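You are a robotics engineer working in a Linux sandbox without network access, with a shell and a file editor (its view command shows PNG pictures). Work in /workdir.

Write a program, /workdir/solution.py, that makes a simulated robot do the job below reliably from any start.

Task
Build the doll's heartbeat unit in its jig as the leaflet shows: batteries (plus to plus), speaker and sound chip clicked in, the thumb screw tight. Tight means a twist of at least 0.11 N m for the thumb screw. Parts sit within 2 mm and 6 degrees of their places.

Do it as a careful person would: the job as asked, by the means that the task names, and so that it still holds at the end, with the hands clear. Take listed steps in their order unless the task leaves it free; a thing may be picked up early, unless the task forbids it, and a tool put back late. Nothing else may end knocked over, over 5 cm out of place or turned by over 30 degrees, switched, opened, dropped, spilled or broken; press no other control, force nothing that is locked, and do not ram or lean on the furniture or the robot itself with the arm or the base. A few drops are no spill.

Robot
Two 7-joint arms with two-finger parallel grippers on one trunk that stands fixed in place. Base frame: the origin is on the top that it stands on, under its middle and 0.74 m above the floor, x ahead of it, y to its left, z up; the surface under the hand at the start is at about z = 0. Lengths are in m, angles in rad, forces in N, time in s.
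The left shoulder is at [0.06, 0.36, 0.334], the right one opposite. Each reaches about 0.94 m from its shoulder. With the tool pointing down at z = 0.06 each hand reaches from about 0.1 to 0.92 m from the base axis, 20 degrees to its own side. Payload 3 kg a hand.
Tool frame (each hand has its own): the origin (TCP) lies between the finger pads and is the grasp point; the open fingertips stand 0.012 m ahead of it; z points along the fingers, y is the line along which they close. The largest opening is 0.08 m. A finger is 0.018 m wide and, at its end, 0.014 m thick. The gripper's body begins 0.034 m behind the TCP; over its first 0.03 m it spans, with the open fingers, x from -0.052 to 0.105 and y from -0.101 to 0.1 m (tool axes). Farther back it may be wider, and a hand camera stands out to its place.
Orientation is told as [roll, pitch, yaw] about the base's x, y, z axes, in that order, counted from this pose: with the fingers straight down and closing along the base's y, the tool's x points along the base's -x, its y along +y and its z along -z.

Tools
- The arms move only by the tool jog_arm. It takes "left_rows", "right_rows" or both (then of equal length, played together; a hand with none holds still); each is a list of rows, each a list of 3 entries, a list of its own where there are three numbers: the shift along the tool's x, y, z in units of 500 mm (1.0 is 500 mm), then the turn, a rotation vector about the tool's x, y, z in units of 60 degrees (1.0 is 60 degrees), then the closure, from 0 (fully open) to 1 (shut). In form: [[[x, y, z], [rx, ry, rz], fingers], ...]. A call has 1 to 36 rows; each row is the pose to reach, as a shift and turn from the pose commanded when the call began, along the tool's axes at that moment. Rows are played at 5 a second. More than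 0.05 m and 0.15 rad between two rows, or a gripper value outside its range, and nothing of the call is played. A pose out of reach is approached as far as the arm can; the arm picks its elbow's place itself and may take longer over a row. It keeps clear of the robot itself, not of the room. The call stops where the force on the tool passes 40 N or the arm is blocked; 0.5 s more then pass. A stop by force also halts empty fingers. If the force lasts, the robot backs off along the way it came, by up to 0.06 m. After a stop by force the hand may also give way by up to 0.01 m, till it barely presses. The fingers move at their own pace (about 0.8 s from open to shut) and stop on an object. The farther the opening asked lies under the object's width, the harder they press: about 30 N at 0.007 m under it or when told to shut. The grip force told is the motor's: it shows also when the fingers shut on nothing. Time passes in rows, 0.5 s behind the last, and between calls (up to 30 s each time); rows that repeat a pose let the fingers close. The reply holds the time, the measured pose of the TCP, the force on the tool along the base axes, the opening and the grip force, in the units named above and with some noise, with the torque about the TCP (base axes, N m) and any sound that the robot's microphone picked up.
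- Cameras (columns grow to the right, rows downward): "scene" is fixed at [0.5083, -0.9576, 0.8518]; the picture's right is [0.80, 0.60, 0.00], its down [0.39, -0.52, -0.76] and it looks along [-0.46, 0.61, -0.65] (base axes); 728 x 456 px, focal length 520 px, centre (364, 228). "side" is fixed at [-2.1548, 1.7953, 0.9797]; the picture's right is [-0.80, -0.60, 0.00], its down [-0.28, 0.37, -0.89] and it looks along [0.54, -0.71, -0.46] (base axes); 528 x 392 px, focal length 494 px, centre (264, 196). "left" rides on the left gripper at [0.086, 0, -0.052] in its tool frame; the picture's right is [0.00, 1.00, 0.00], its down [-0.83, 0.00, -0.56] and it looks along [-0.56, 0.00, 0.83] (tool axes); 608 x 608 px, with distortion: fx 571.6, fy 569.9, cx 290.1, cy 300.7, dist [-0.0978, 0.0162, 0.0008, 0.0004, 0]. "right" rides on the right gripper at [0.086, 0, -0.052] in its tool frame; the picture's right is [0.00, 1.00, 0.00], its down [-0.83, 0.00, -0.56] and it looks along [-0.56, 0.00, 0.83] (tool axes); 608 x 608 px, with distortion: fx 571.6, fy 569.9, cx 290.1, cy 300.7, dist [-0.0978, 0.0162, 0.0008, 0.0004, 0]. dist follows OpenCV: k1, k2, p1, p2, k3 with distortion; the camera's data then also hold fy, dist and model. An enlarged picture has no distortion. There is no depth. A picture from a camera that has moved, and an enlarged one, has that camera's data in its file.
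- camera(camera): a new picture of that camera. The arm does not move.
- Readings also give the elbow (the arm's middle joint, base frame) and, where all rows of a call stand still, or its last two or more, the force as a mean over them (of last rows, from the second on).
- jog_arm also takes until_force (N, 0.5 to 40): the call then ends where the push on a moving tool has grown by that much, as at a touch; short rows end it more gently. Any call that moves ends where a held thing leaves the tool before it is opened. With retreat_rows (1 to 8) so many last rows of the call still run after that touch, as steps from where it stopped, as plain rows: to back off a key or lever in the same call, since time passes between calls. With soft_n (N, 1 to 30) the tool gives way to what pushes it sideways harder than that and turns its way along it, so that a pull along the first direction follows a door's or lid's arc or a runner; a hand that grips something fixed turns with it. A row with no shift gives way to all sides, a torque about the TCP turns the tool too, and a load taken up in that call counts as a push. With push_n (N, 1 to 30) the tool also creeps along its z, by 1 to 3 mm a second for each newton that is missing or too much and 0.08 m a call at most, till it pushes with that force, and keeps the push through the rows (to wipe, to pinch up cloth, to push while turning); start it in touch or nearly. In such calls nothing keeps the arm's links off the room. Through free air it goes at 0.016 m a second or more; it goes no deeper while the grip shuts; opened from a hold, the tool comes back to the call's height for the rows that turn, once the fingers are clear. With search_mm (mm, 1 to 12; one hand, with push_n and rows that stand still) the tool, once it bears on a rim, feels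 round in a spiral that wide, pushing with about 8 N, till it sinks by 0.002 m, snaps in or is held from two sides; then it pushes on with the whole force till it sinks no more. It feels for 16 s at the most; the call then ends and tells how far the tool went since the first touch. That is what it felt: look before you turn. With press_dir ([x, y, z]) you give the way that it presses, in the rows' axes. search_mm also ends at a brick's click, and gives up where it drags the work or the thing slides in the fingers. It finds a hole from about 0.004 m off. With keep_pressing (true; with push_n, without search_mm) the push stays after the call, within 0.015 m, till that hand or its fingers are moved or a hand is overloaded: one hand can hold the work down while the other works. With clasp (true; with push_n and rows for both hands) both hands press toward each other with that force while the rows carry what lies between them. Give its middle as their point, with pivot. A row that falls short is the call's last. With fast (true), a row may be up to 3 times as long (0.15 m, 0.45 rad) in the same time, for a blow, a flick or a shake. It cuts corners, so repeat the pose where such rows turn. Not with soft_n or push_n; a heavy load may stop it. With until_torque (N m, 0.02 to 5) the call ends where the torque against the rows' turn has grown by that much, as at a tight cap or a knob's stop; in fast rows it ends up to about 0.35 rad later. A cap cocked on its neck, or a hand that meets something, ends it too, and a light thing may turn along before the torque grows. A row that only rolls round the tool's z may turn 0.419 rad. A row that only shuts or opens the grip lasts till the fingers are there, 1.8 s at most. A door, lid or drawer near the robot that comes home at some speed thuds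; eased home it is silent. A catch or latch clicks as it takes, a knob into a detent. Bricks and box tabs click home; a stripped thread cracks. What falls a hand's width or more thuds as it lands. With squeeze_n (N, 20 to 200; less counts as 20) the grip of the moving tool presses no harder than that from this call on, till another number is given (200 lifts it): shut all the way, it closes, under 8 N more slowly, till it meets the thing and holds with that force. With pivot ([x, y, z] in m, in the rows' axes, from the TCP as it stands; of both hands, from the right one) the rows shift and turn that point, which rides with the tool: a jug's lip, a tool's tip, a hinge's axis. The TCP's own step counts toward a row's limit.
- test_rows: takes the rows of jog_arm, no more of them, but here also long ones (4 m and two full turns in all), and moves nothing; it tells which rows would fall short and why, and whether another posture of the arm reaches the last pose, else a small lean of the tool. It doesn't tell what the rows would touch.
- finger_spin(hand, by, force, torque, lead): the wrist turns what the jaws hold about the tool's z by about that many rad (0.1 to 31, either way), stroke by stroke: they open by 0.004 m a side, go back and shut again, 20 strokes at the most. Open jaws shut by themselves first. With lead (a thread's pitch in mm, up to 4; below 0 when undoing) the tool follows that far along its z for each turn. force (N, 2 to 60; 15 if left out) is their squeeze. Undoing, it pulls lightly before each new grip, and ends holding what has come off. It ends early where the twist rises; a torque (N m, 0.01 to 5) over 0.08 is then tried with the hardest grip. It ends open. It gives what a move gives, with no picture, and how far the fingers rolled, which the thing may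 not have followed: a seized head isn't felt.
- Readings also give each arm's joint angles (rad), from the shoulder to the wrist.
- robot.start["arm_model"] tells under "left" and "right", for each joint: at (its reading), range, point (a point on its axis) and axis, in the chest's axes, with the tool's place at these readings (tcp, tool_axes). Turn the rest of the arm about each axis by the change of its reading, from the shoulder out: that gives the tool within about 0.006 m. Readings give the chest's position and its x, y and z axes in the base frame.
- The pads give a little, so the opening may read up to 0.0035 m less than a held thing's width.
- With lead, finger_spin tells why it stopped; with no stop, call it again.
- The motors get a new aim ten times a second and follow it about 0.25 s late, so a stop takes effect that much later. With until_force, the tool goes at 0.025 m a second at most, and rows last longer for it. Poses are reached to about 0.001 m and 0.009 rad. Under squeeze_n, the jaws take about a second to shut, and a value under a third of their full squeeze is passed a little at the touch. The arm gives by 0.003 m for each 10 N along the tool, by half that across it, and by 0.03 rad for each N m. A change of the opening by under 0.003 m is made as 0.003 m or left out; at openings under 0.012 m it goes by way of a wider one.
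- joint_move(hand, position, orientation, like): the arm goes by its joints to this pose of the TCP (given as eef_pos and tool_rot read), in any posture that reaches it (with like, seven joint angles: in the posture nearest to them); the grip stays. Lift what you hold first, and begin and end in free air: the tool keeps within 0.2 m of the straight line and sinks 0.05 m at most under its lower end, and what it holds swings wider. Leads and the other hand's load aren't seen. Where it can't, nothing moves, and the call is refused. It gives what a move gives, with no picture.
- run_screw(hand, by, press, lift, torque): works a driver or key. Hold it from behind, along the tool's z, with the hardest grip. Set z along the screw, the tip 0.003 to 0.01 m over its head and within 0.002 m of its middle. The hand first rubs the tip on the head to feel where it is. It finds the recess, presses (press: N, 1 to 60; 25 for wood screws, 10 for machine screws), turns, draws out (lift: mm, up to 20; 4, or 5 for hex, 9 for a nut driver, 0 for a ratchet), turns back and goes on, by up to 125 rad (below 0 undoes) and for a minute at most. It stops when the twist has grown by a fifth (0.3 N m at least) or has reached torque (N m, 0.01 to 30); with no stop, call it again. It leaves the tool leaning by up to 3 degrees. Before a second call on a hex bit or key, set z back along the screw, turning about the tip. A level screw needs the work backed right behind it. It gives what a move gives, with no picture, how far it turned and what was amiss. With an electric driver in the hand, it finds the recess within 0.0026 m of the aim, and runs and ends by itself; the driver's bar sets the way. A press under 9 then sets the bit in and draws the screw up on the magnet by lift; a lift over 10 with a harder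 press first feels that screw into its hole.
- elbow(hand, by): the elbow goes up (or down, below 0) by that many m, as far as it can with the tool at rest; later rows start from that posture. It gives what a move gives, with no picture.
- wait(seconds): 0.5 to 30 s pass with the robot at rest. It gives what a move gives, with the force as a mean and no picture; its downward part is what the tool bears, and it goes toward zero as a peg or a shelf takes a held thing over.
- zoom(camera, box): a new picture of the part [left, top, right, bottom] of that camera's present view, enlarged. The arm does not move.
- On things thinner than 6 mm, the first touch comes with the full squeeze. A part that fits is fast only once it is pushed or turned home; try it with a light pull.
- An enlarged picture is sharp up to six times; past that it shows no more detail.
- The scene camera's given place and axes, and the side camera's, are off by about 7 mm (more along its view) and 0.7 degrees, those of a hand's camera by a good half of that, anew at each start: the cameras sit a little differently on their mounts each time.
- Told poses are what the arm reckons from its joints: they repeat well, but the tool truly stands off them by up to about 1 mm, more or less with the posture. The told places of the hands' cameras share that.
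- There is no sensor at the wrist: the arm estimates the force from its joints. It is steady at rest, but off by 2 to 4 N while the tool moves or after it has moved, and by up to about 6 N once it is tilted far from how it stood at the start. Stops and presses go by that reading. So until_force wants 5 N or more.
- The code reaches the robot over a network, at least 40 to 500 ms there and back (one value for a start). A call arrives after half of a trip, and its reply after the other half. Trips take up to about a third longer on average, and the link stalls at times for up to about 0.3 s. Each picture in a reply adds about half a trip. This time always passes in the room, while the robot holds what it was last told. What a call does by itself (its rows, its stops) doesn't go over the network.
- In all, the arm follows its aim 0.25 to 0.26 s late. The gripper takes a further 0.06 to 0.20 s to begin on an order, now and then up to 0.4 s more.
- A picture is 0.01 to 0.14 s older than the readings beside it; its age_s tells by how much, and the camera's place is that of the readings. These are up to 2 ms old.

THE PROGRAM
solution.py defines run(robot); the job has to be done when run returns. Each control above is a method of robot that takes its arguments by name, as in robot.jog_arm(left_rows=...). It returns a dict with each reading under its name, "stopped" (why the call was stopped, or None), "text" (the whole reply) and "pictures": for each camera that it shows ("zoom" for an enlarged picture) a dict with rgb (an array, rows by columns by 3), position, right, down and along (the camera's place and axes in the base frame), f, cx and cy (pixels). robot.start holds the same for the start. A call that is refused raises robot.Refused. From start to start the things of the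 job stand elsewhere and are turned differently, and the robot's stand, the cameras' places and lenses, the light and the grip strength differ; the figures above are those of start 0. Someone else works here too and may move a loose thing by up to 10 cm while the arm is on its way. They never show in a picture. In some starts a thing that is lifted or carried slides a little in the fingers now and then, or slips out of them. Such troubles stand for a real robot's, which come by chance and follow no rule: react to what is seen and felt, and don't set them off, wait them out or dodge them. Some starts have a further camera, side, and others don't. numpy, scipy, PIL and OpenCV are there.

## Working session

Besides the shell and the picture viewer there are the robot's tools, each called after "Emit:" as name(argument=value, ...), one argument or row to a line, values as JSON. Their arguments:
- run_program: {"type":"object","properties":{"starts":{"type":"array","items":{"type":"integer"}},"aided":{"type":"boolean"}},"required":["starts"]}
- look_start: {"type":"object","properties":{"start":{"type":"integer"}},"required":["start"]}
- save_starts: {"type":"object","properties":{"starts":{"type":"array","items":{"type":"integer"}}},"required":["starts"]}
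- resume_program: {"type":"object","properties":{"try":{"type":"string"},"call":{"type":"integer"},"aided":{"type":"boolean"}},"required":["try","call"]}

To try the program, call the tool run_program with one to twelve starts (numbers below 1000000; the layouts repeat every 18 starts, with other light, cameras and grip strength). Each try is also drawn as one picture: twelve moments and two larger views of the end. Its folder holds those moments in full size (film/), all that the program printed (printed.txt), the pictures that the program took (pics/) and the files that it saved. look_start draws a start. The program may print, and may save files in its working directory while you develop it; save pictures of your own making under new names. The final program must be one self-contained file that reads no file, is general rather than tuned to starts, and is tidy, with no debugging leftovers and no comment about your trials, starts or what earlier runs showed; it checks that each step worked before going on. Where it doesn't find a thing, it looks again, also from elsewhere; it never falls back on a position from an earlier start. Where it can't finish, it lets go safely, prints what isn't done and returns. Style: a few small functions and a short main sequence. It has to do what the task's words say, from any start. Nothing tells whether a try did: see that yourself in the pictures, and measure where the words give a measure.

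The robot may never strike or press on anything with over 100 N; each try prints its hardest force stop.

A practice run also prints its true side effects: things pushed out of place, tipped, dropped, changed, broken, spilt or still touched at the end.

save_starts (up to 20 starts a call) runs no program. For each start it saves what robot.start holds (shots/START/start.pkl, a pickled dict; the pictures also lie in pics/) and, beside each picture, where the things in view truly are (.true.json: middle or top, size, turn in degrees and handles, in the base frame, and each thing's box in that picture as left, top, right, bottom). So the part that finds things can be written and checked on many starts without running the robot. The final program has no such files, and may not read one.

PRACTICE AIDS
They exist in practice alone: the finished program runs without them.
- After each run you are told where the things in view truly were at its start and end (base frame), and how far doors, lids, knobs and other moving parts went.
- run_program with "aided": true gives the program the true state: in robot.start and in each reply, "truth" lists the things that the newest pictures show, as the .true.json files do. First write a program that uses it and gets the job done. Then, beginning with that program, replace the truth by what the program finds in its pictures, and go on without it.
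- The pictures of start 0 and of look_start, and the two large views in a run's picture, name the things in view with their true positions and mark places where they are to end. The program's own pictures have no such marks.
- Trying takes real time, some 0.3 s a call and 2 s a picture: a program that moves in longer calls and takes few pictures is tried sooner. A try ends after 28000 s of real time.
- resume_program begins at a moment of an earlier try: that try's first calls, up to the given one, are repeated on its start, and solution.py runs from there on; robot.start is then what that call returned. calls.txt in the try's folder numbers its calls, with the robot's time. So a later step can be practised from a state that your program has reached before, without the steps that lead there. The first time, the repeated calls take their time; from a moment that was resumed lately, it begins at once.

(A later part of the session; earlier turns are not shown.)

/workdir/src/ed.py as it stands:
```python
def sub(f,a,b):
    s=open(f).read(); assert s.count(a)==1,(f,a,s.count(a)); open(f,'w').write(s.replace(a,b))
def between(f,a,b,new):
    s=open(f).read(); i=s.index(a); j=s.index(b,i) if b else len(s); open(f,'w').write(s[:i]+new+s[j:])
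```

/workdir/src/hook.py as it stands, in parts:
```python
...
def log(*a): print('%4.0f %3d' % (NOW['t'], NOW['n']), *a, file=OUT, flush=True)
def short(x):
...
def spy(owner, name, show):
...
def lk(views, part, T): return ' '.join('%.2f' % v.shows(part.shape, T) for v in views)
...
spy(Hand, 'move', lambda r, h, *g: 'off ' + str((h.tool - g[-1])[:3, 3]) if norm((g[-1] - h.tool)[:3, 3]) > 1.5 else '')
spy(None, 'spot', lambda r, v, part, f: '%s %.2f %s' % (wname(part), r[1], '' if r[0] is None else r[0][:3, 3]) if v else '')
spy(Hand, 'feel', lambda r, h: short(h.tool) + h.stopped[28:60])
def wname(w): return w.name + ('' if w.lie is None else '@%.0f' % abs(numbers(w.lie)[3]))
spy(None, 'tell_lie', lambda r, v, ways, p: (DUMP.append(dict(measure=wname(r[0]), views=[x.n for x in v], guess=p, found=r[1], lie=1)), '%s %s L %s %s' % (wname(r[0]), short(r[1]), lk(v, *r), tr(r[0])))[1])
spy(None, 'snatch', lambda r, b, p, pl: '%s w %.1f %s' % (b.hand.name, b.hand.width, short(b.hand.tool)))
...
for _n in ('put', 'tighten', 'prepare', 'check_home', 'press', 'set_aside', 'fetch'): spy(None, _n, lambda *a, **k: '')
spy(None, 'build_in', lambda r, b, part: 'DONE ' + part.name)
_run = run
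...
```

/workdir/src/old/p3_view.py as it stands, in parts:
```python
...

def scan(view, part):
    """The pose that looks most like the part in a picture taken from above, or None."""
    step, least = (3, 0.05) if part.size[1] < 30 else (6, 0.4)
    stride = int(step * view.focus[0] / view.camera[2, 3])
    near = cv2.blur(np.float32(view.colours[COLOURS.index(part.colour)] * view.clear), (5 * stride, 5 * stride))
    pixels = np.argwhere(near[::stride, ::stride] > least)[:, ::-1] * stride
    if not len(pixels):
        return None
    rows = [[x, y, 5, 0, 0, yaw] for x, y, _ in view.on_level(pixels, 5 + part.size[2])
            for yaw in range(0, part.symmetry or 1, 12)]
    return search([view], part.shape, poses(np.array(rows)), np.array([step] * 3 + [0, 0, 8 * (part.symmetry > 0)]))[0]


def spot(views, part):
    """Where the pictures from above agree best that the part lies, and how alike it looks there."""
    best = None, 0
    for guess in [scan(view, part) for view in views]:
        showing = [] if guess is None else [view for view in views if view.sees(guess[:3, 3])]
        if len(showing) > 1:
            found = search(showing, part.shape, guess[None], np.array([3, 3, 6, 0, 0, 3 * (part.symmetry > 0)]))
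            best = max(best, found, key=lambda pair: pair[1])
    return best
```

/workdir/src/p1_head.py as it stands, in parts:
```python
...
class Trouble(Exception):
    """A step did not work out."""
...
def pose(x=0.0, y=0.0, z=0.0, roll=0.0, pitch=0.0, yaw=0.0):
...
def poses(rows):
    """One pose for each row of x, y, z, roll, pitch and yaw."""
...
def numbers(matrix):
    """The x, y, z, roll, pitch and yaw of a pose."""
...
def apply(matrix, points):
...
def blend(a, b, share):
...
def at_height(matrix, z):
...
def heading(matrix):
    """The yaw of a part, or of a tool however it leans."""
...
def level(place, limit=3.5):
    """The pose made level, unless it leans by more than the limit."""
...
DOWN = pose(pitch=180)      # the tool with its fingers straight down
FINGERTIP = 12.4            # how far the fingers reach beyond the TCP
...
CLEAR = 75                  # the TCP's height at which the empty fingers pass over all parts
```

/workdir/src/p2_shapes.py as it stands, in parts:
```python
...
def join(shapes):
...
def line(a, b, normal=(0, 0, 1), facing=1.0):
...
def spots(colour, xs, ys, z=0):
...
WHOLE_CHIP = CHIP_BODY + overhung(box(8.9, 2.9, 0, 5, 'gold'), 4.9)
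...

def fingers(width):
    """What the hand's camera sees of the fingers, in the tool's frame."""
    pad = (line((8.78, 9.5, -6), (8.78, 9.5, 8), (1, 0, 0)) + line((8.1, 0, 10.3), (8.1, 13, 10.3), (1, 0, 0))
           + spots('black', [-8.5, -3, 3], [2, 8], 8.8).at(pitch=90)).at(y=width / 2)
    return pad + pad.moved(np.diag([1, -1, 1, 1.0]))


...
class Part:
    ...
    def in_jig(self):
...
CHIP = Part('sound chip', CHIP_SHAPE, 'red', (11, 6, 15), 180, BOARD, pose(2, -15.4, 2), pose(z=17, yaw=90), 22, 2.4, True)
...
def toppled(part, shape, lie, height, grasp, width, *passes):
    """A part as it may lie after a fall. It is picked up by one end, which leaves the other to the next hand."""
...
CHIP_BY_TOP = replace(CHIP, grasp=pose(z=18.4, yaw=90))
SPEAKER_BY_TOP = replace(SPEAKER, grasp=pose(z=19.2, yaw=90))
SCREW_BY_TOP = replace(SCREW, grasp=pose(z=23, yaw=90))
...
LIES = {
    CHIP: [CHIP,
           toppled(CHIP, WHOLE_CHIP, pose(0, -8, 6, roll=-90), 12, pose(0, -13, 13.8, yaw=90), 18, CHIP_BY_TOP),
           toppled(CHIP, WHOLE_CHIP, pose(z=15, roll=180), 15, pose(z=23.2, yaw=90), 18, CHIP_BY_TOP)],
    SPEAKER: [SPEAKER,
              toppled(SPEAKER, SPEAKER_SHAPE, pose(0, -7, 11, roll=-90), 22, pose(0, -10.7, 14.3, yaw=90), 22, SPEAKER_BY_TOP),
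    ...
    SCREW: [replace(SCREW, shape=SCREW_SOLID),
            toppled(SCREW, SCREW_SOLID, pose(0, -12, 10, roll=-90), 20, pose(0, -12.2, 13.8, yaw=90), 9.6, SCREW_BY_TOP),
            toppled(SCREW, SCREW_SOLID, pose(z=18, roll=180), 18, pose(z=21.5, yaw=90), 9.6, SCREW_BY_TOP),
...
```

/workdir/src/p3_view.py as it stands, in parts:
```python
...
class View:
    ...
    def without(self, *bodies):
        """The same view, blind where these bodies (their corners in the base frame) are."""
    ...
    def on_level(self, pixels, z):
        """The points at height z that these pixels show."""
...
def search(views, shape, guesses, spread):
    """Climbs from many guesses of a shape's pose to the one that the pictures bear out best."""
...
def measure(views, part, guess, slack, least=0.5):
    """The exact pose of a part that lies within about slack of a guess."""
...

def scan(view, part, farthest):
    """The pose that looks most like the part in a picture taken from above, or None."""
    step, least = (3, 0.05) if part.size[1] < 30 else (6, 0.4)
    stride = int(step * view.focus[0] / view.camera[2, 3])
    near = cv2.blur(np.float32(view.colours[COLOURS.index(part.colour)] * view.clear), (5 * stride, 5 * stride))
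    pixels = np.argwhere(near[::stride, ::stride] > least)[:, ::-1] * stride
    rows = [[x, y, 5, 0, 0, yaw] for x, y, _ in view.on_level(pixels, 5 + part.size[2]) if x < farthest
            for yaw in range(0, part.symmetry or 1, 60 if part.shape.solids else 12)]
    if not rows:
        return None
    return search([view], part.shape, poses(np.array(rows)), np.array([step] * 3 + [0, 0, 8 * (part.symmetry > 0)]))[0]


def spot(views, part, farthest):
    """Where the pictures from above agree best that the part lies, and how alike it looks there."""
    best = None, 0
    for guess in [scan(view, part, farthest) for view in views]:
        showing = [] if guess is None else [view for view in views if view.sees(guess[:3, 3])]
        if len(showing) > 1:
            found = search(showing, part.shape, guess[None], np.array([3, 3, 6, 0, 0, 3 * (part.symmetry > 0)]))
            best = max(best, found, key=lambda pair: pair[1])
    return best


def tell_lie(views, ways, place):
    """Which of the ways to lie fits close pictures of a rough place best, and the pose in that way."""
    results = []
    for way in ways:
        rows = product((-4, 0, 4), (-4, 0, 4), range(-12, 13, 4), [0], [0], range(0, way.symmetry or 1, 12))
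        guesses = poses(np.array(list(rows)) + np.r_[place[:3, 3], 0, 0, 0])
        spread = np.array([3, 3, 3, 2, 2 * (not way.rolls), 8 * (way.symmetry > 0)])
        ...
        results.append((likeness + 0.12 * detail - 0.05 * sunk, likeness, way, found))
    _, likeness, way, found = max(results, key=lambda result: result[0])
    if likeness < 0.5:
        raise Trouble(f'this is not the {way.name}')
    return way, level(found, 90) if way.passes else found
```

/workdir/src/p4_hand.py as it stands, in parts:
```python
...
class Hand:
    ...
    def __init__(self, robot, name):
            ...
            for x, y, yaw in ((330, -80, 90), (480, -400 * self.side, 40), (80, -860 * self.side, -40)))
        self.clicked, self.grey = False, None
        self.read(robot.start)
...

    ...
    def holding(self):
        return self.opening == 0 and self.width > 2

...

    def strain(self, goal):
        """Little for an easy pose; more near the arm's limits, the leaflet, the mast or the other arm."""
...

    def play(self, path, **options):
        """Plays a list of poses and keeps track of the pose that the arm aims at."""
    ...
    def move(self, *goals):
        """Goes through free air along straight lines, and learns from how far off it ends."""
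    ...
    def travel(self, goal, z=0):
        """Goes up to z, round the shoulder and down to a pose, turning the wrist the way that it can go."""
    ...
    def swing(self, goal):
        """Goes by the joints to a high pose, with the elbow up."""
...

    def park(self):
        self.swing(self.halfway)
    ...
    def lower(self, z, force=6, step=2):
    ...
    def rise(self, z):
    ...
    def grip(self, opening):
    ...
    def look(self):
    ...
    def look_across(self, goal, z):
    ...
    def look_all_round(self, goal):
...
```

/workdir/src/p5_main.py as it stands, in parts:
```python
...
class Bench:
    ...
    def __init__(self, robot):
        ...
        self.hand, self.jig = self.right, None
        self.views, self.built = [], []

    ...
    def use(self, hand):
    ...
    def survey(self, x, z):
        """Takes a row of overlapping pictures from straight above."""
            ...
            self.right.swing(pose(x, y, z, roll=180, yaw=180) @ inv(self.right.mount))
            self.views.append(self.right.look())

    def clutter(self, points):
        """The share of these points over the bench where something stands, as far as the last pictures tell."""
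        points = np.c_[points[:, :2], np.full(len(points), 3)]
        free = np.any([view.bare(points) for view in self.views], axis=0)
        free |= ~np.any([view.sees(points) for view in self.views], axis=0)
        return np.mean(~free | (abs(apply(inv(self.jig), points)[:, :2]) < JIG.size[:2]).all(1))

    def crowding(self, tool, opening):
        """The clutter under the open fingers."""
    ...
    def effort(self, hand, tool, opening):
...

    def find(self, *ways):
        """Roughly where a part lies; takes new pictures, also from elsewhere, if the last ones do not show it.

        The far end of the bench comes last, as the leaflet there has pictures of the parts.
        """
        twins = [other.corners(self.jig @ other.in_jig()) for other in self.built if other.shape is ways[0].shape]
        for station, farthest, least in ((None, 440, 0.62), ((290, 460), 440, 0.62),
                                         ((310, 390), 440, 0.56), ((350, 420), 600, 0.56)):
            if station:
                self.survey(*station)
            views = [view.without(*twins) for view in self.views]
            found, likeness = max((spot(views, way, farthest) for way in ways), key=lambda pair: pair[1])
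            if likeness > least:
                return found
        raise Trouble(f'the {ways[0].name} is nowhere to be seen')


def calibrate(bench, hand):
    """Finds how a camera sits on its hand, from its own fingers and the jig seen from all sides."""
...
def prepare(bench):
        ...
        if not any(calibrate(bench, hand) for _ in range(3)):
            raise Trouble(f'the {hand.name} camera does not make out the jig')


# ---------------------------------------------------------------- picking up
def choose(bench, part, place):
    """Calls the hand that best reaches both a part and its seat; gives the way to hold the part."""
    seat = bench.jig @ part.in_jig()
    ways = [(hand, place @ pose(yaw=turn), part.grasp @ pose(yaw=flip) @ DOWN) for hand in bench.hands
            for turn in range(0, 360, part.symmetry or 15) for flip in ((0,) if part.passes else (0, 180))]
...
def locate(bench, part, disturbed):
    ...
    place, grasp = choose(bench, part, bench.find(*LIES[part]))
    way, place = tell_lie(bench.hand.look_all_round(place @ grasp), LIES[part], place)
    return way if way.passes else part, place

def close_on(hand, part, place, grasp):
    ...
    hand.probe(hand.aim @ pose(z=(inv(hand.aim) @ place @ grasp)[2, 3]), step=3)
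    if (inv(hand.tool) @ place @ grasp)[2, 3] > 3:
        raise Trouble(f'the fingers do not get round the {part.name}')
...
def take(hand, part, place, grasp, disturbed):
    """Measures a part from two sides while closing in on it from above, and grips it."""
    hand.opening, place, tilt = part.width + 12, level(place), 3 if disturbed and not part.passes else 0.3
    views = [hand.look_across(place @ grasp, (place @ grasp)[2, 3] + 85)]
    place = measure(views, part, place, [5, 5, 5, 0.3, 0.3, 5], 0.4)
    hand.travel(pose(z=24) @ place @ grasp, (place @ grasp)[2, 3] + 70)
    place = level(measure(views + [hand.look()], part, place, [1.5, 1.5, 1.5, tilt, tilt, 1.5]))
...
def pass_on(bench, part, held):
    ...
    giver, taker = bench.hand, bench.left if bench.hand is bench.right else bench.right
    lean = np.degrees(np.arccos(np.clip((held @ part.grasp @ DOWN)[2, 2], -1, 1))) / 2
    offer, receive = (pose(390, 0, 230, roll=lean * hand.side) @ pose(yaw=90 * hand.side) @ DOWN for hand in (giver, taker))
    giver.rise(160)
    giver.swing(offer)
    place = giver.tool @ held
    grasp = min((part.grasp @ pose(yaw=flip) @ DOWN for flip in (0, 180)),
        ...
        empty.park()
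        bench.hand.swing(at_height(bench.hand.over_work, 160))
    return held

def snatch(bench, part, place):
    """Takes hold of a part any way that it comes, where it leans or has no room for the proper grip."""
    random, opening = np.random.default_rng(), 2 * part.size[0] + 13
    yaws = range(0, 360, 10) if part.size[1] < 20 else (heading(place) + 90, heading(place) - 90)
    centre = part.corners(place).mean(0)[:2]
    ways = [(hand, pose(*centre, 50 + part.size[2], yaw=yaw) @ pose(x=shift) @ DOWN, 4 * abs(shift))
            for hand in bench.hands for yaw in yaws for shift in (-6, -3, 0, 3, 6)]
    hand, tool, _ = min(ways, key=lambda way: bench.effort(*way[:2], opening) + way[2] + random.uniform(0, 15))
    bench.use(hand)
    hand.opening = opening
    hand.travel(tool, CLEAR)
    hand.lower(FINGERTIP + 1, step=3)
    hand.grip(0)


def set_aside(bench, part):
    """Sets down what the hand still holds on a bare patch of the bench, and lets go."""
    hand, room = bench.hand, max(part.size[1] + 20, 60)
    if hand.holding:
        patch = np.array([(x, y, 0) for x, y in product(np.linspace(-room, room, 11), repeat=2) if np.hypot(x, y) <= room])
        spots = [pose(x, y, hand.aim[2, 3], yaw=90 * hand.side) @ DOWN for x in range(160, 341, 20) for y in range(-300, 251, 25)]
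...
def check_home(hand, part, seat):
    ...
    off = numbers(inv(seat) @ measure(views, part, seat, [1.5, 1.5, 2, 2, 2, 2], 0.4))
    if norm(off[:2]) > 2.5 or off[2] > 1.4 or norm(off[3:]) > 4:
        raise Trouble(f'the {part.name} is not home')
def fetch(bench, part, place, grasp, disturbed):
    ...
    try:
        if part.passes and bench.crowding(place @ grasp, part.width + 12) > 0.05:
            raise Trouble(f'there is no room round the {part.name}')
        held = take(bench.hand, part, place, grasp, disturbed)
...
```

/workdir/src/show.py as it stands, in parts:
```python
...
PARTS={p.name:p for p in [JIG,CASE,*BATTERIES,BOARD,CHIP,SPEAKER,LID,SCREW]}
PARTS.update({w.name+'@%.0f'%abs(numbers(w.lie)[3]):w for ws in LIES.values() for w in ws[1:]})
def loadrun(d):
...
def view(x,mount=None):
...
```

View /tmp/a.png

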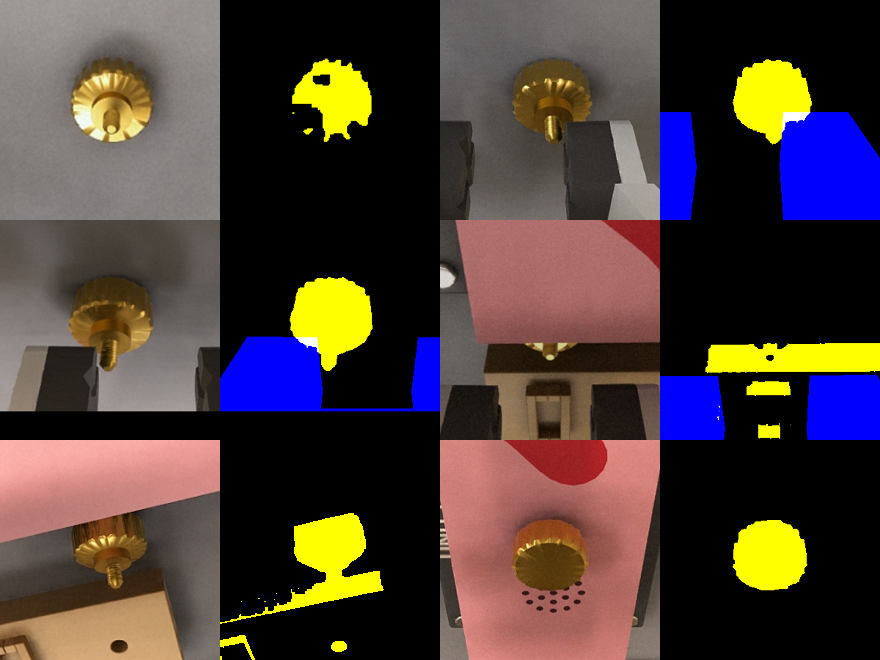

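```bash
cd /workdir/src; python - <<'E'
from ed import *
f='p2_shapes.py'
sub(f,'''

def fingers(width):''','''
LEAFLET_SHAPE = (join(line((0, y, 0), (0, y + 105, 0)) for y in range(-210, 210, 105))     # from the middle of its foot
                 + join(line((0, y, 0), (30, y, 59)) for y in (-210, 210))
                 + spots('cream', [2], range(-200, 201, 20), 4) + spots('bench', [-6], range(-200, 201, 20))
                 + spots('bench', [4, 10], [-222, 222]))
LEAFLET_CORNERS = np.array([(x, y, z) for x, z in ((2, 0), (135, 265)) for y in (-215, 215)])

HAND_CORNERS = np.array([(x, y, -34) for x in (-24, 0, 24) for y in (-100, 100)]
                        + [(x, y, z) for x, z in ((-52, -44), (110, -50)) for y in (-20, 0, 20)])


def fingers(width):''')
sub(f,'''SPEAKER_BY_TOP = replace''','''CHIP_BY_TAB = replace(CHIP, shape=WHOLE_CHIP, grasp=pose(z=-8.2, roll=180), width=6)
CHIP_BY_FACES = replace(CHIP, grasp=pose(z=19.6), width=12)
SPEAKER_BY_TOP = replace''')
sub(f,'''pose(z=23.2, yaw=90), 18, CHIP_BY_TOP)],''','''pose(z=23.2, yaw=90), 18, CHIP_BY_TOP),
           toppled(CHIP, WHOLE_CHIP, pose(0, 7.5, 11, pitch=-90, yaw=90), 22, pose(0, -8, 24, yaw=90), 12,
                   CHIP_BY_TAB, CHIP_BY_FACES)],''')
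sub(f,"pose(0, -12.2, 13.8, yaw=90), 9.6, SCREW_BY_TOP)","pose(0, -16.5, 13.8, yaw=90), 4, SCREW_BY_TOP)")
f='p3_view.py'
sub(f,"def scan(view, part, farthest):","def scan(view, part):")
sub(f," in view.on_level(pixels, 5 + part.size[2]) if x < farthest\n"," in view.on_level(pixels, 5 + part.size[2])\n")
sub(f,"def spot(views, part, farthest):","def spot(views, part):")
sub(f,"scan(view, part, farthest) for","scan(view, part) for")
sub(f,'''and the pose in that way."""''','''the pose in that way and the likeness."""''')
between(f,"    _, likeness, way, found = max(results",None,'''    _, likeness, way, found = max(results, key=lambda result: result[0])
    return way, level(found, 90) if way.passes else found, likeness
''')
f='p4_hand.py'
sub(f,"self.clicked, self.grey = False, None","self.clicked, self.grey, self.leaflet = False, None, None")
sub(f,"self.width > 2","self.width > 1.5")
between(f,'    def strain(','    def play(','''    def intrusion(self, goal):
        """How far the hand would reach into the leaflet at this pose."""
        x, y, z = apply(inv(self.leaflet) @ goal, HAND_CORNERS).T
        return np.minimum(x - 0.51 * z, 215 - abs(y)).max()

    def strain(self, goal):
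        """Little for an easy pose; more near the arm's limits, the leaflet, the mast or the other arm."""
        distance, twist = norm(goal[:2, 3] - self.shoulder), abs(self.twist(goal))
        corners = apply(goal, HAND_CORNERS)[:, :2]
        mast, other = (norm(corners - centre, axis=1).min() for centre in ([0, 0], self.shoulder * [1, -1]))
        excess = [320 - distance, distance - 760, 10 * (twist - 150),
                  4 * (self.intrusion(goal) + 15), 4 * (50 - mast), 2 * (130 - other)]
        return np.maximum(excess, 0).sum() + twist / 50

''')
sub(f,'''    def park(self):''','''    def carry(self, goal):
        """Goes slowly to a high pose; by the joints only where the arm's posture is in the way."""
        try:
            self.travel(goal)
        except Trouble:
            if self.stopped:
                raise
            self.swing(goal)

    def park(self):''')
f='p5_main.py'
sub(f,"self.views, self.built = [], []","self.views, self.built, self.doubts = [], [], []")
sub(f,'''            self.views.append(self.right.look())
''','''            self.views.append(self.right.look())
        self.find_leaflet()

    def find_leaflet(self):
        rows = product(range(380, 560, 6), range(-500, 300, 25), [0], [0], [0], range(-15, 16, 3))
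        found, _ = search(self.views, LEAFLET_SHAPE, poses(np.array(list(rows))), np.array([6, 12, 0, 0, 0, 2]))
        self.right.leaflet = self.left.leaflet = found
''')
between(f,'    def find(self, *ways):','def calibrate(','''    def find(self, *ways):
        """Roughly where a part lies; takes new pictures, also from elsewhere, if the last ones do not show it.

        The leaflet's pictures of the parts are left out, and at first so is what looked doubtful from close by.
        """
        twins = [other.corners(self.jig @ other.in_jig()) for other in self.built if other.shape is ways[0].shape]
        for station, doubts, least in (((290, 460), self.doubts, 0.62), ((310, 390), [], 0.6), ((350, 420), [], 0.56)):
            for fresh in (False, True) if self.views and least > 0.6 else (True,):
                if fresh:
                    self.survey(*station)
                views = [view.without(apply(self.right.leaflet, LEAFLET_CORNERS), *twins, *doubts) for view in self.views]
                found, likeness = max((spot(views, way) for way in ways), key=lambda pair: pair[1])
                if likeness > least:
                    return found
        raise Trouble(f'the {ways[0].name} is nowhere to be seen')


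''')
between(f,"        for station, doubts, least in (((290","        raise Trouble(f'the {ways[0].name} is nowhere",'''        for station, doubts, least in ((None, [], 0.62), ((290, 460), self.doubts, 0.62),
                                       ((310, 390), [], 0.58), ((350, 420), [], 0.55)):
            if station:
                self.survey(*station)
            views = [view.without(apply(self.right.leaflet, LEAFLET_CORNERS), *twins, *doubts) for view in self.views]
            found, likeness = max((spot(views, way) for way in ways), key=lambda pair: pair[1])
            if likeness > least:
                return found
''')
sub(f,'''            raise Trouble(f'the {hand.name} camera does not make out the jig')
''','''            raise Trouble(f'the {hand.name} camera does not make out the jig')
    bench.find_leaflet()
''')
sub(f,'''    way, place = tell_lie(bench.hand.look_all_round(place @ grasp), LIES[part], place)
''','''    way, place, likeness = tell_lie(bench.hand.look_all_round(place @ grasp), LIES[part], place)
    if likeness < 0.62:
        bench.doubts.append(part.corners(place @ np.diag([2, 2, 1, 1])))
    if likeness < 0.5:
        raise Trouble(f'this is not the {part.name}')
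''')
sub(f,"place @ grasp)[2, 3] > 3:","place @ grasp)[2, 3] > 6:")
between(f,"    hand.opening, place, tilt = part.width + 12","    hand.travel(pose(z=24)",'''    hand.opening, place = part.width + 12, level(place)
    depth, tilt = (0.5, 0.3) if part.passes else (5, 3 if disturbed else 0.3)
    views = [hand.look_across(place @ grasp, (place @ grasp)[2, 3] + 85)]
    place = measure(views, part, place, [5, 5, depth, 0.3, 0.3, 5], 0.4)
''')
sub(f,"[2, 2], -1, 1))) / 2\n","[2, 2], -1, 1))) * 0.49\n")
sub(f,'''    giver.rise(160)
    giver.swing(offer)
''','''    giver.rise(130)
    giver.carry(offer)
''')
sub(f,"bench.hand.swing(at_height(bench.hand.over_work, 160))","bench.hand.carry(at_height(bench.hand.over_work, 150))")
between(f,"def snatch(","def set_aside(",'''def snatch(bench, part, place):
    """Takes hold of a part any way that it comes, where it leans or has no room for the proper grip."""
    random, ways = np.random.default_rng(), []
    (x, y, _), centre = part.size, part.corners(place).mean(0)[:2]
    for hand, turn in product(bench.hands, range(0, 360, 10 if y < 20 else 90)):
        width, length = (x, y) if turn % 180 else (y, x)
        for lean, share in product((0, 20, -20), (-1, -0.5, 0, 0.5, 1)):
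            tool = pose(*centre, 20, yaw=heading(place) + turn) @ pose(share * max(6, length - 22), pitch=lean) @ DOWN
            if width < 33:
                cost = bench.effort(hand, tool, 2 * width + 13) + 24 * abs(share) + 1.5 * abs(lean)
                ways.append((cost + random.uniform(0, 15), hand, tool, 2 * width + 13))
    _, hand, tool, opening = min(ways, key=lambda way: way[0])
    bench.use(hand)
    hand.opening = opening
    hand.travel(at_height(tool, CLEAR), CLEAR)
    hand.lower(FINGERTIP + 1, step=3)
    hand.grip(0)


''')
sub(f,'''    if hand.holding:
        patch''','''    hand.grip(hand.opening)
    if hand.holding:
        patch''')
sub(f,"norm(off[:2]) > 2.5","norm(off[:2]) > 4")
sub(f,'''        if part.passes and bench.crowding(place @ grasp, part.width + 12) > 0.05:
''','''        if bench.hand.intrusion(place @ grasp) > 0 or part.passes and bench.crowding(place @ grasp, part.width + 12) > 0.05:
''')
sub(f,'''    seat = bench.jig @ part.in_jig()
    for attempt in range(10):''','''    seat, bench.doubts = bench.jig @ part.in_jig(), []
    for attempt in range(10):''')
f='hook.py'
sub(f,"lambda r, v, part, f:","lambda r, v, part:")
sub(f,"lk(v, *r)","lk(v, *r[:2])")
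sub(f,"('' if w.lie is None else '@%.0f' % abs(numbers(w.lie)[3]))","('' if w.lie is None else '@%.0f' % np.degrees(np.arccos(w.lie[2, 2])) + 'e' * (w.width == 12))")
sub(f,"spy(None, 'build_in'","spy(Bench, 'find_leaflet', lambda r, b: short(b.right.leaflet))\nspy(None, 'build_in'")
sub('show.py',"w.name+'@%.0f'%abs(numbers(w.lie)[3]):w","w.name+'@%.0f'%np.degrees(np.arccos(w.lie[2,2]))+'e'*(w.width==12):w")
E
cat > t14.py <<'E'
from show import *
for run in sorted(glob.glob('../runs/031_*'))+sorted(glob.glob('../runs/023_*'))[::2]:
    run=os.path.basename(run); V,M=loadrun(run); ns=sorted(V)[:5]; last=[V[n] for n in sorted(V) if V[n]['hand']=='right'][-1]['mount']; o=''
    T=[t for n in ns for t in V[n]['truth'] or [] if 'leaflet' in t['name'] and t['centre'][1]<.4][0]
    tr=pose(T['centre'][0]*1e3,T['centre'][1]*1e3,yaw=T['yaw']+90)@pose(-96.5)
    for mount in None,last:
        vs=[view(V[n],mount) for n in ns]; t=time.time()
        rows = product(range(380, 560, 6), range(-500, 300, 25), [0], [0], [0], range(-15, 16, 3))
        f,l=search(vs, LEAFLET_SHAPE, poses(np.array(list(rows))), np.array([6, 12, 0, 0, 0, 2]))
        o+=' %s %.2f'%(numbers(inv(tr)@f)[[0,1,5]].round(1),l)
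    print(run,numbers(tr)[[0,1,5]].round(),o,'%.0fs'%(time.time()-t))
V,M=loadrun('031_start14'); ns=[n for n in sorted(V) if n>=240 and V[n]['tool'][2,3]>300][:5]; vs=[view(V[n]) for n in ns]
print(*['%.2f %s'%(l,None if f is None else f[:3,3].round()) for f,l in (spot(vs,w) for w in LIES[CHIP])])
E
OMP_NUM_THREADS=1 timeout 550 python t14.py
```

```text
031_start0 [ 463. -153.   -1.]  [-0.4 -3.4  0.4] 0.66 [ 3.4 -0.4  0.2] 0.66 2s
031_start13 [ 473. -173.   -4.]  [-2.5 -0.5 -0.2] 0.61 [ 2.5 -0.7 -0.2] 0.61 2s
031_start14 [451.  25.   9.]  [ 0.7 -1.3 -0.6] 0.64 [ 1.1 -0.6 -0.4] 0.66 2s
031_start17 [ 460. -148.   -1.]  [ 5.3  0.9 -0.3] 0.66 [ 2.5  0.3 -0.5] 0.69 2s
031_start2 [463. -14.   3.]  [ 1.8  1.7 -0. ] 0.61 [1.6 0.8 0.1] 0.65 2s
031_start9 [ 473. -335.    1.]  [2.2 0.7 0.1] 0.59 [ 2.1 -0.1  0.4] 0.60 2s
023_start10 [458.  82.  -2.]  [-0.6  3.2  0. ] 0.62 [ 2.3 -0.4  0. ] 0.61 2s
023_start12 [450. -47.  -2.]  [ 1.3 -0.8  0.1] 0.68 [ 2.8 -0.6  0.1] 0.67 2s
023_start14 [451.  25.   9.]  [ 0.4 -0.9 -0.6] 0.64 [ 0.5  0.1 -0.4] 0.66 2s
023_start16 [ 447. -174.   -2.]  [ 3.   0.2 -0.4] 0.67 [ 2.   0.1 -0.3] 0.68 2s
023_start5 [458. -29.   5.]  [-3.4  4.6 -0.2] 0.62 [ 1.7 -0.7 -0.1] 0.61 2s
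023_start7 [455. -51.   3.]  [ 2.6 -6.2 -0.5] 0.66 [ 3.1 -0.3 -0.6] 0.66 2s
0.61 [162. 162.  27.] 0.49 [234.  -8.  10.] 0.29 [510. -65.  24.] 0.72 [235.  -3.  -1.]
```

```bash
cd /workdir/src; python - <<'E'
from ed import *
f='p5_main.py'
sub(f,"hand, room = bench.hand, max(part.size[1] + 20, 60)","hand, room = bench.hand, max(1.7 * part.size[1], 60)")
sub(f,"patch = np.array([(x, y, 0) for x, y in product(np.linspace(-room, room, 11), repeat=2) if np.hypot(x, y) <= room])",
 "patch = np.array([(60 * x, room * y, 0) for x, y in product(np.linspace(-1, 1, 13), repeat=2) if np.hypot(x, y) <= 1.1])")
E
cat > drop.py <<'E'

# ---- dev: lets go of parts on purpose to practise the rescue
import random
RNG = random.Random()
DROPS = dict.fromkeys(['case', 'first battery', 'second battery', 'board', 'sound chip', 'speaker', 'lid', 'thumb screw'], 1)
_put = put
def put(hand, part, held, seat):
    if DROPS.get(part.name, 0) > 0 and hand.aim[2, 3] < 60:
        DROPS[part.name] -= 1
        turned = min((held @ pose(yaw=turn) for turn in range(0, 360, part.symmetry or 180)), key=lambda t: round(hand.strain(seat @ inv(t)) / 10))
        over = at_height(seat, 50) @ inv(turned); share = RNG.uniform(0, 0.9)
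        hand.travel(blend(at_height(hand.aim, over[2, 3]), over, share), over[2, 3])
        hand.move(hand.aim @ pose(pitch=RNG.uniform(-6, 6), roll=RNG.uniform(-2, 2)))
        hand.grip(hand.width + 6); log('DROPPED', part.name, '%.2f' % share, short(hand.aim))
        hand.move(pose(*hand.aim[:3, 3], yaw=heading(hand.aim)) @ DOWN)
        raise Trouble('dropped')
    return _put(hand, part, held, seat)
E
./build hook.py drop.py
```

```text
1151 ../solution.py
```

Emit:
run_program(
  starts=[0,9,1,4,7,12,15,16],
  aided=true,
)

```text
start 0: the program ran to its end; ended at 1158 s after 530 calls; force stops 0; side effects: none; picture: runs/033_start0/film.png
truly, at the start (base frame, m): heartbeat case middle [0.322, 0.143, 0.014], turned -84.0 degrees; circuit board middle [0.33, -0.216, 0.018], turned -89.0 degrees; heartbeat lid middle [0.123, 0.014, 0.014], turned -109.0 degrees; battery middle [0.318, -0.305, 0.013], turned -90.0 degrees; battery middle [0.362, -0.305, 0.013], turned -90.0 degrees; speaker middle [0.187, -0.175, 0.007], turned -63.0 degrees; sound chip middle [0.2, -0.004, 0.019], turned -90.0 degrees; thumb screw middle [0.2, -0.037, 0.015], turned -90.0 degrees; leaflet middle [0.559, -0.155, 0.133], turned -91.0 degrees; hollow doll leg middle [0.309, 0.312, 0.016], turned -90.0 degrees
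truly, at the end (base frame, m): heartbeat case middle [0.29, -0.06, 0.022], turned -90.0 degrees; circuit board middle [0.333, -0.23, 0.018], turned -91.0 degrees; heartbeat lid middle [0.123, 0.014, 0.014], turned -109.0 degrees; battery middle [0.343, -0.282, 0.013], turned -87.0 degrees; battery middle [0.303, -0.027, 0.019], turned -90.0 degrees; speaker middle [0.187, -0.175, 0.007], turned -63.0 degrees; sound chip middle [0.2, -0.004, 0.019], turned -90.0 degrees; thumb screw middle [0.2, -0.037, 0.015], turned -90.0 degrees; leaflet middle [0.559, -0.155, 0.133], turned -91.0 degrees
Stopped, as the second battery would not go in. Not built in: second battery, board, sound chip, speaker, lid, thumb screw

start 9: the program ran to its end; ended at 1980 s after 903 calls; force stops 0; side effects: none; picture: runs/033_start9/film.png
truly, at the start (base frame, m): heartbeat case middle [0.477, -0.01, 0.014], turned -65.0 degrees; circuit board middle [0.395, -0.372, 0.018], turned -89.0 degrees; heartbeat lid middle [0.143, -0.114, 0.014], turned -128.0 degrees; battery middle [0.368, -0.455, 0.013], turned -90.0 degrees; battery middle [0.412, -0.455, 0.013], turned -90.0 degrees; leaflet middle [0.569, -0.333, 0.133], turned -89.0 degrees; hollow doll leg middle [0.359, 0.162, 0.016], turned -90.0 degrees
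truly, at the end (base frame, m): heartbeat case middle [0.34, -0.21, 0.022], turned -90.0 degrees; circuit board middle [0.339, -0.244, 0.022], turned -90.0 degrees; heartbeat lid middle [0.143, -0.114, 0.014], turned -128.0 degrees; battery middle [0.352, -0.176, 0.019], turned -90.0 degrees; battery middle [0.327, -0.176, 0.019], turned -90.0 degrees; speaker middle [0.34, -0.234, 0.027], turned 163.0 degrees; sound chip middle [0.341, -0.259, 0.028], turned -91.0 degrees; thumb screw middle [0.25, -0.187, 0.015], turned -90.0 degrees; hollow doll leg middle [0.359, 0.162, 0.016], turned -90.0 degrees; leaflet middle [0.57, -0.333, 0.133], turned -89.0 degrees
Stopped, as the speaker would not go in. Not built in: speaker, lid, thumb screw

start 1: the program ran to its end; ended at 1517 s after 651 calls; force stops 0; side effects: none; picture: runs/033_start1/film.png
truly, at the start (base frame, m): heartbeat case middle [0.325, 0.145, 0.014], turned -72.0 degrees; circuit board middle [0.35, -0.218, 0.018], turned -84.0 degrees; heartbeat lid middle [0.198, 0.12, 0.014], turned -115.0 degrees; battery middle [0.318, -0.305, 0.013], turned -90.0 degrees; battery middle [0.362, -0.305, 0.013], turned -90.0 degrees; speaker middle [0.148, -0.127, 0.007], turned -108.0 degrees; leaflet middle [0.558, -0.046, 0.133], turned -95.0 degrees; hollow doll leg middle [0.309, 0.312, 0.016], turned -90.0 degrees; hollow doll head middle [0.31, 0.395, 0.031], turned -90.0 degrees
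truly, at the end (base frame, m): heartbeat case middle [0.29, -0.06, 0.022], turned -90.0 degrees; heartbeat lid middle [0.29, -0.06, 0.026], turned -90.0 degrees; thumb screw middle [0.29, -0.06, 0.042], turned -97.0 degrees; leaflet middle [0.558, -0.046, 0.133], turned -95.0 degrees

start 4: the program ran to its end; ended at 959 s after 480 calls; force stops 0; side effects: none; picture: runs/033_start4/film.png
truly, at the start (base frame, m): heartbeat case middle [0.361, 0.168, 0.014], turned -86.0 degrees; circuit board middle [0.353, -0.222, 0.018], turned -94.0 degrees; heartbeat lid middle [0.183, 0.101, 0.014], turned -84.0 degrees; battery middle [0.318, -0.305, 0.013], turned -90.0 degrees; battery middle [0.362, -0.305, 0.013], turned -90.0 degrees; speaker middle [0.183, -0.112, 0.007], turned -111.0 degrees; leaflet middle [0.555, 0.013, 0.133], turned -97.0 degrees; hollow doll leg middle [0.309, 0.312, 0.016], turned -90.0 degrees
truly, at the end (base frame, m): heartbeat case middle [0.29, -0.06, 0.022], turned -90.0 degrees; circuit board middle [0.353, -0.222, 0.018], turned -94.0 degrees; heartbeat lid middle [0.183, 0.101, 0.014], turned -84.0 degrees; battery middle [0.303, -0.026, 0.019], turned -89.0 degrees; speaker middle [0.183, -0.112, 0.007], turned -111.0 degrees; sound chip middle [0.2, -0.004, 0.019], turned -90.0 degrees; thumb screw middle [0.2, -0.037, 0.015], turned -90.0 degrees; leaflet middle [0.555, 0.013, 0.133], turned -97.0 degrees
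Stopped, as the second battery would not go in. Not built in: second battery, board, sound chip, speaker, lid, thumb screw

start 7: the program ran to its end; ended at 1137 s after 521 calls; force stops 0; side effects: none; picture: runs/033_start7/film.png
truly, at the start (base frame, m): heartbeat case middle [0.342, 0.142, 0.014], turned -90.0 degrees; circuit board middle [0.342, -0.223, 0.018], turned -92.0 degrees; heartbeat lid middle [0.213, 0.128, 0.014], turned -66.0 degrees; battery middle [0.318, -0.305, 0.013], turned -90.0 degrees; battery middle [0.362, -0.305, 0.013], turned -90.0 degrees; speaker middle [0.215, -0.083, 0.007], turned -85.0 degrees; sound chip middle [0.2, -0.004, 0.019], turned -90.0 degrees; thumb screw middle [0.2, -0.037, 0.015], turned -90.0 degrees; leaflet middle [0.551, -0.046, 0.133], turned -87.0 degrees; hollow doll leg middle [0.309, 0.312, 0.016], turned -90.0 degrees
truly, at the end (base frame, m): heartbeat case middle [0.29, -0.06, 0.022], turned -90.0 degrees; circuit board middle [0.344, -0.233, 0.018], turned -83.0 degrees; heartbeat lid middle [0.213, 0.128, 0.014], turned -66.0 degrees; battery middle [0.303, -0.027, 0.019], turned -90.0 degrees; battery middle [0.363, -0.282, 0.013], turned -92.0 degrees; speaker middle [0.215, -0.083, 0.007], turned -85.0 degrees; sound chip middle [0.2, -0.004, 0.019], turned -90.0 degrees; thumb screw middle [0.2, -0.037, 0.015], turned -90.0 degrees; leaflet middle [0.551, -0.046, 0.133], turned -87.0 degrees
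Stopped, as the second battery would not go in. Not built in: second battery, board, sound chip, speaker, lid, thumb screw

start 12: the program ran to its end; ended at 1730 s after 667 calls; force stops 0; side effects: none; picture: runs/033_start12/film.png
truly, at the start (base frame, m): heartbeat case middle [0.371, 0.123, 0.014], turned -100.0 degrees; circuit board middle [0.34, -0.22, 0.018], turned -90.0 degrees; heartbeat lid middle [0.263, 0.176, 0.014], turned -94.0 degrees; battery middle [0.318, -0.305, 0.013], turned -90.0 degrees; battery middle [0.362, -0.305, 0.013], turned -90.0 degrees; speaker middle [0.133, -0.064, 0.007], turned -57.0 degrees; sound chip middle [0.2, -0.004, 0.019], turned -90.0 degrees; thumb screw middle [0.2, -0.037, 0.015], turned -90.0 degrees; leaflet middle [0.546, -0.05, 0.133], turned -92.0 degrees; hollow doll leg middle [0.309, 0.312, 0.016], turned -90.0 degrees; hollow doll head middle [0.31, 0.395, 0.031], turned -90.0 degrees
truly, at the end (base frame, m): heartbeat case middle [0.29, -0.06, 0.022], turned -90.0 degrees; circuit board middle [0.29, -0.094, 0.022], turned -89.0 degrees; heartbeat lid middle [0.29, -0.06, 0.026], turned -89.0 degrees; battery middle [0.302, -0.027, 0.019], turned -89.0 degrees; battery middle [0.277, -0.027, 0.019], turned -90.0 degrees; speaker middle [0.292, -0.085, 0.028], turned 35.0 degrees; sound chip middle [0.293, -0.11, 0.028], turned 91.0 degrees; thumb screw middle [0.29, -0.06, 0.042], turned -138.0 degrees; leaflet middle [0.546, -0.05, 0.133], turned -92.0 degrees; hollow doll leg middle [0.31, 0.983, 0.016], turned -90.0 degrees

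start 15: the program ran to its end; ended at 1737 s after 769 calls; force stops 0; side effects: none; picture: runs/033_start15/film.png
truly, at the start (base frame, m): heartbeat case middle [0.409, 0.127, 0.014], turned -112.0 degrees; circuit board middle [0.34, -0.22, 0.018], turned -90.0 degrees; heartbeat lid middle [0.241, 0.164, 0.014], turned -103.0 degrees; battery middle [0.318, -0.305, 0.013], turned -90.0 degrees; battery middle [0.362, -0.305, 0.013], turned -90.0 degrees; speaker middle [0.207, -0.113, 0.007], turned -60.0 degrees; leaflet middle [0.582, -0.102, 0.133], turned -89.0 degrees; hollow doll leg middle [0.309, 0.312, 0.016], turned -90.0 degrees
truly, at the end (base frame, m): heartbeat case middle [0.29, -0.06, 0.022], turned -90.0 degrees; heartbeat lid middle [0.29, -0.06, 0.026], turned -90.0 degrees; thumb screw middle [0.29, -0.06, 0.042], turned -165.0 degrees; leaflet middle [0.582, -0.102, 0.133], turned -89.0 degrees; hollow doll arm middle [0.31, 0.915, 0.016], turned -90.0 degrees; hollow doll leg middle [0.309, 0.983, 0.016], turned -90.0 degrees

start 16: the program ran to its end; ended at 2053 s after 993 calls; force stops 0; side effects: none; picture: runs/033_start16/film.png
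truly, at the start (base frame, m): heartbeat case middle [0.345, 0.143, 0.014], turned -82.0 degrees; circuit board middle [0.331, -0.22, 0.018], turned -93.0 degrees; heartbeat lid middle [0.185, 0.111, 0.014], turned -95.0 degrees; battery middle [0.318, -0.305, 0.013], turned -90.0 degrees; battery middle [0.362, -0.305, 0.013], turned -90.0 degrees; speaker middle [0.192, -0.089, 0.007], turned -82.0 degrees; sound chip middle [0.2, -0.004, 0.019], turned -90.0 degrees; thumb screw middle [0.2, -0.037, 0.015], turned -90.0 degrees; leaflet middle [0.543, -0.177, 0.133], turned -92.0 degrees; hollow doll leg middle [0.309, 0.312, 0.016], turned -90.0 degrees; hollow doll head middle [0.31, 0.395, 0.031], turned -90.0 degrees
truly, at the end (base frame, m): heartbeat case middle [0.29, -0.06, 0.022], turned -90.0 degrees; circuit board middle [0.29, -0.093, 0.022], turned -89.0 degrees; heartbeat lid middle [0.341, 0.151, 0.014], turned 90.0 degrees; battery middle [0.278, -0.026, 0.019], turned -90.0 degrees; battery middle [0.303, -0.026, 0.019], turned -90.0 degrees; speaker middle [0.292, -0.084, 0.028], turned 16.0 degrees; sound chip middle [0.292, -0.109, 0.028], turned 91.0 degrees; thumb screw middle [0.2, -0.037, 0.015], turned -90.0 degrees; leaflet middle [0.543, -0.177, 0.133], turned -92.0 degrees
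Stopped, as the lid would not go in. Not built in: lid, thumb screw
```

```bash
cd /workdir; for s in 0 7 4; do echo == $s; dev/r 033_start$s 'DONE first' 'DROPPED|TROUBLE|STOP|REFUSED|SHORT|DONE|Error|snatch|find sec| probe ' 135 | head -14; done
```

```text
== 0
 361 165 build_in DONE first battery
 361 165 find second battery [ 343.4 -278.4 7.7 4.4] (343 -278 6-20 y6 t179) (303 -27 12-26 y0 t0)
 384 175 probe 13.7 () at [ 341.1 -280.4 33.1 -174.3] touch e[ 0.4 -0.9]
 384 175 close_on the fingers do not get round the second battery (343 -278 6-20 y6 t179) (303 -27 12-26 y0 t0)
 416 194 find second battery [ 343. -278.5 6.9 4.5] (343 -278 6-20 y6 t179) (303 -27 12-26 y0 t0)
 456 209 probe 13.1 () at [ 342. -279.9 33. -174.3] touch e[ 0.6 -0.5]
 456 209 close_on the fingers do not get round the second battery (343 -278 6-20 y6 t179) (303 -27 12-26 y0 t0)
 469 213 probe 19.5 (6, 3) at [ 342.7 -279. 32.9 4.4] touch e[-0.5 -0.5]
 471 214 snatch left w 0.0 [ 342.7 -279. 32.9 4.4]
 504 233 find second battery [ 342.8 -278.9 8. 5. ] (343 -278 6-20 y6 t179) (303 -27 12-26 y0 t0)
 545 248 probe 13.1 () at [ 341.2 -279.6 32.9 -174.3] touch e[ 0.1 -0.4]
 553 252 probe 19.9 (6, 3) at [ 343.5 -279.1 33.3 -174.8] touch e[ 0.4 -0.4]
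 554 253 snatch left w 0.0 [ 343.6 -279.1 33.3 -174.8]
 588 272 find second battery [ 343.1 -278.8 7.7 5.3] (343 -278 6-20 y6 t179) (303 -27 12-26 y0 t0)
== 7
 424 190 build_in DONE first battery
 424 190 find second battery [ 363.5 -277.8 8.5 -3.4] (303 -27 12-26 y0 t0) (364 -277 5-21 y-3 t102)
 448 200 probe 12.9 () at [ 360.9 -279.4 33.5 177. ] touch e[-0.2 -0.8]
 448 200 close_on the fingers do not get round the second battery (303 -27 12-26 y0 t0) (364 -277 5-21 y-3 t102)
 482 219 find second battery [ 363.9 -277.7 7.5 -2.9] (303 -27 12-26 y0 t0) (364 -277 5-21 y-3 t102)
 512 231 probe 13.0 () at [ 361.8 -277.1 33.3 -2.6] touch e[0.4 0.5]
 512 231 close_on the fingers do not get round the second battery (303 -27 12-26 y0 t0) (364 -277 5-21 y-3 t102)
 525 235 probe 20.0 (6, 3) at [ 364.8 -278. 33.4 177.2] touch e[ 0.6 -0.4]
 527 236 snatch right w 0.0 [ 364.7 -278. 33.4 177.2]
 552 252 find second battery [ 362.5 -278. 7. -2.3] (303 -27 12-26 y0 t0) (362 -278 6-20 y-3 t90)
 582 264 probe 13.7 () at [ 360.9 -277.3 33.4 -2.4] touch e[0.5 0.1]
 590 268 probe 20.0 (6, 3) at [ 356.3 -277.6 33.4 -2.4] touch e[-0.3 -0.1]
 592 269 snatch right w 0.0 [ 356.2 -277.7 33.4 -2.4]
 617 285 find second battery [ 362.5 -278.3 8.1 -3.2] (303 -27 12-26 y0 t0) (362 -278 6-20 y-3 t90)
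== 4
 336 164 build_in DONE first battery
 336 164 find second battery [ 105. -276.7 0. 11.8] (104 -276 -2-16 y11 t150) (303 -26 12-26 y1 t0)
 349 169 SHORT ["left hand out of reach, approached as far as the arm can: row 8 (row 8: the arm would meet the robot's body; short by 
 349 170 SHORT ["left hand out of reach, approached as far as the arm can: row 1 (row 1: the arm would meet the robot's body; short by 
 349 170 move the left arm did not get through
 381 189 find second battery [ 105.5 -276.6 1.6 12.4] (104 -276 -2-16 y11 t150) (303 -26 12-26 y1 t0)
 411 200 move the left arm did not get through
 448 223 find second battery [ 104.1 -276.9 -1.4 12.3] (104 -276 -2-16 y11 t150) (303 -26 12-26 y1 t0)
 513 257 find second battery [ 104.8 -276.8 1.3 11.8] (104 -276 -2-16 y11 t150) (303 -26 12-26 y1 t0)
 578 291 find second battery [ 105.1 -276.8 1.6 11.6] (104 -276 -2-16 y11 t150) (303 -26 12-26 y1 t0)
 645 325 find second battery [ 104.7 -276.6 0. 12.8] (104 -276 -2-16 y11 t150) (303 -26 12-26 y1 t0)
 712 359 find second battery [ 103.8 -275.5 -1.8 12.2] (104 -276 -2-16 y11 t150) (303 -26 12-26 y1 t0)
 779 393 find second battery [ 104.7 -276.2 0. 12.4] (104 -276 -2-16 y11 t150) (303 -26 12-26 y1 t0)
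 847 427 find second battery [ 103.8 -277.1 -2.2 12.5] (104 -276 -2-16 y11 t150) (303 -26 12-26 y1 t0)
```

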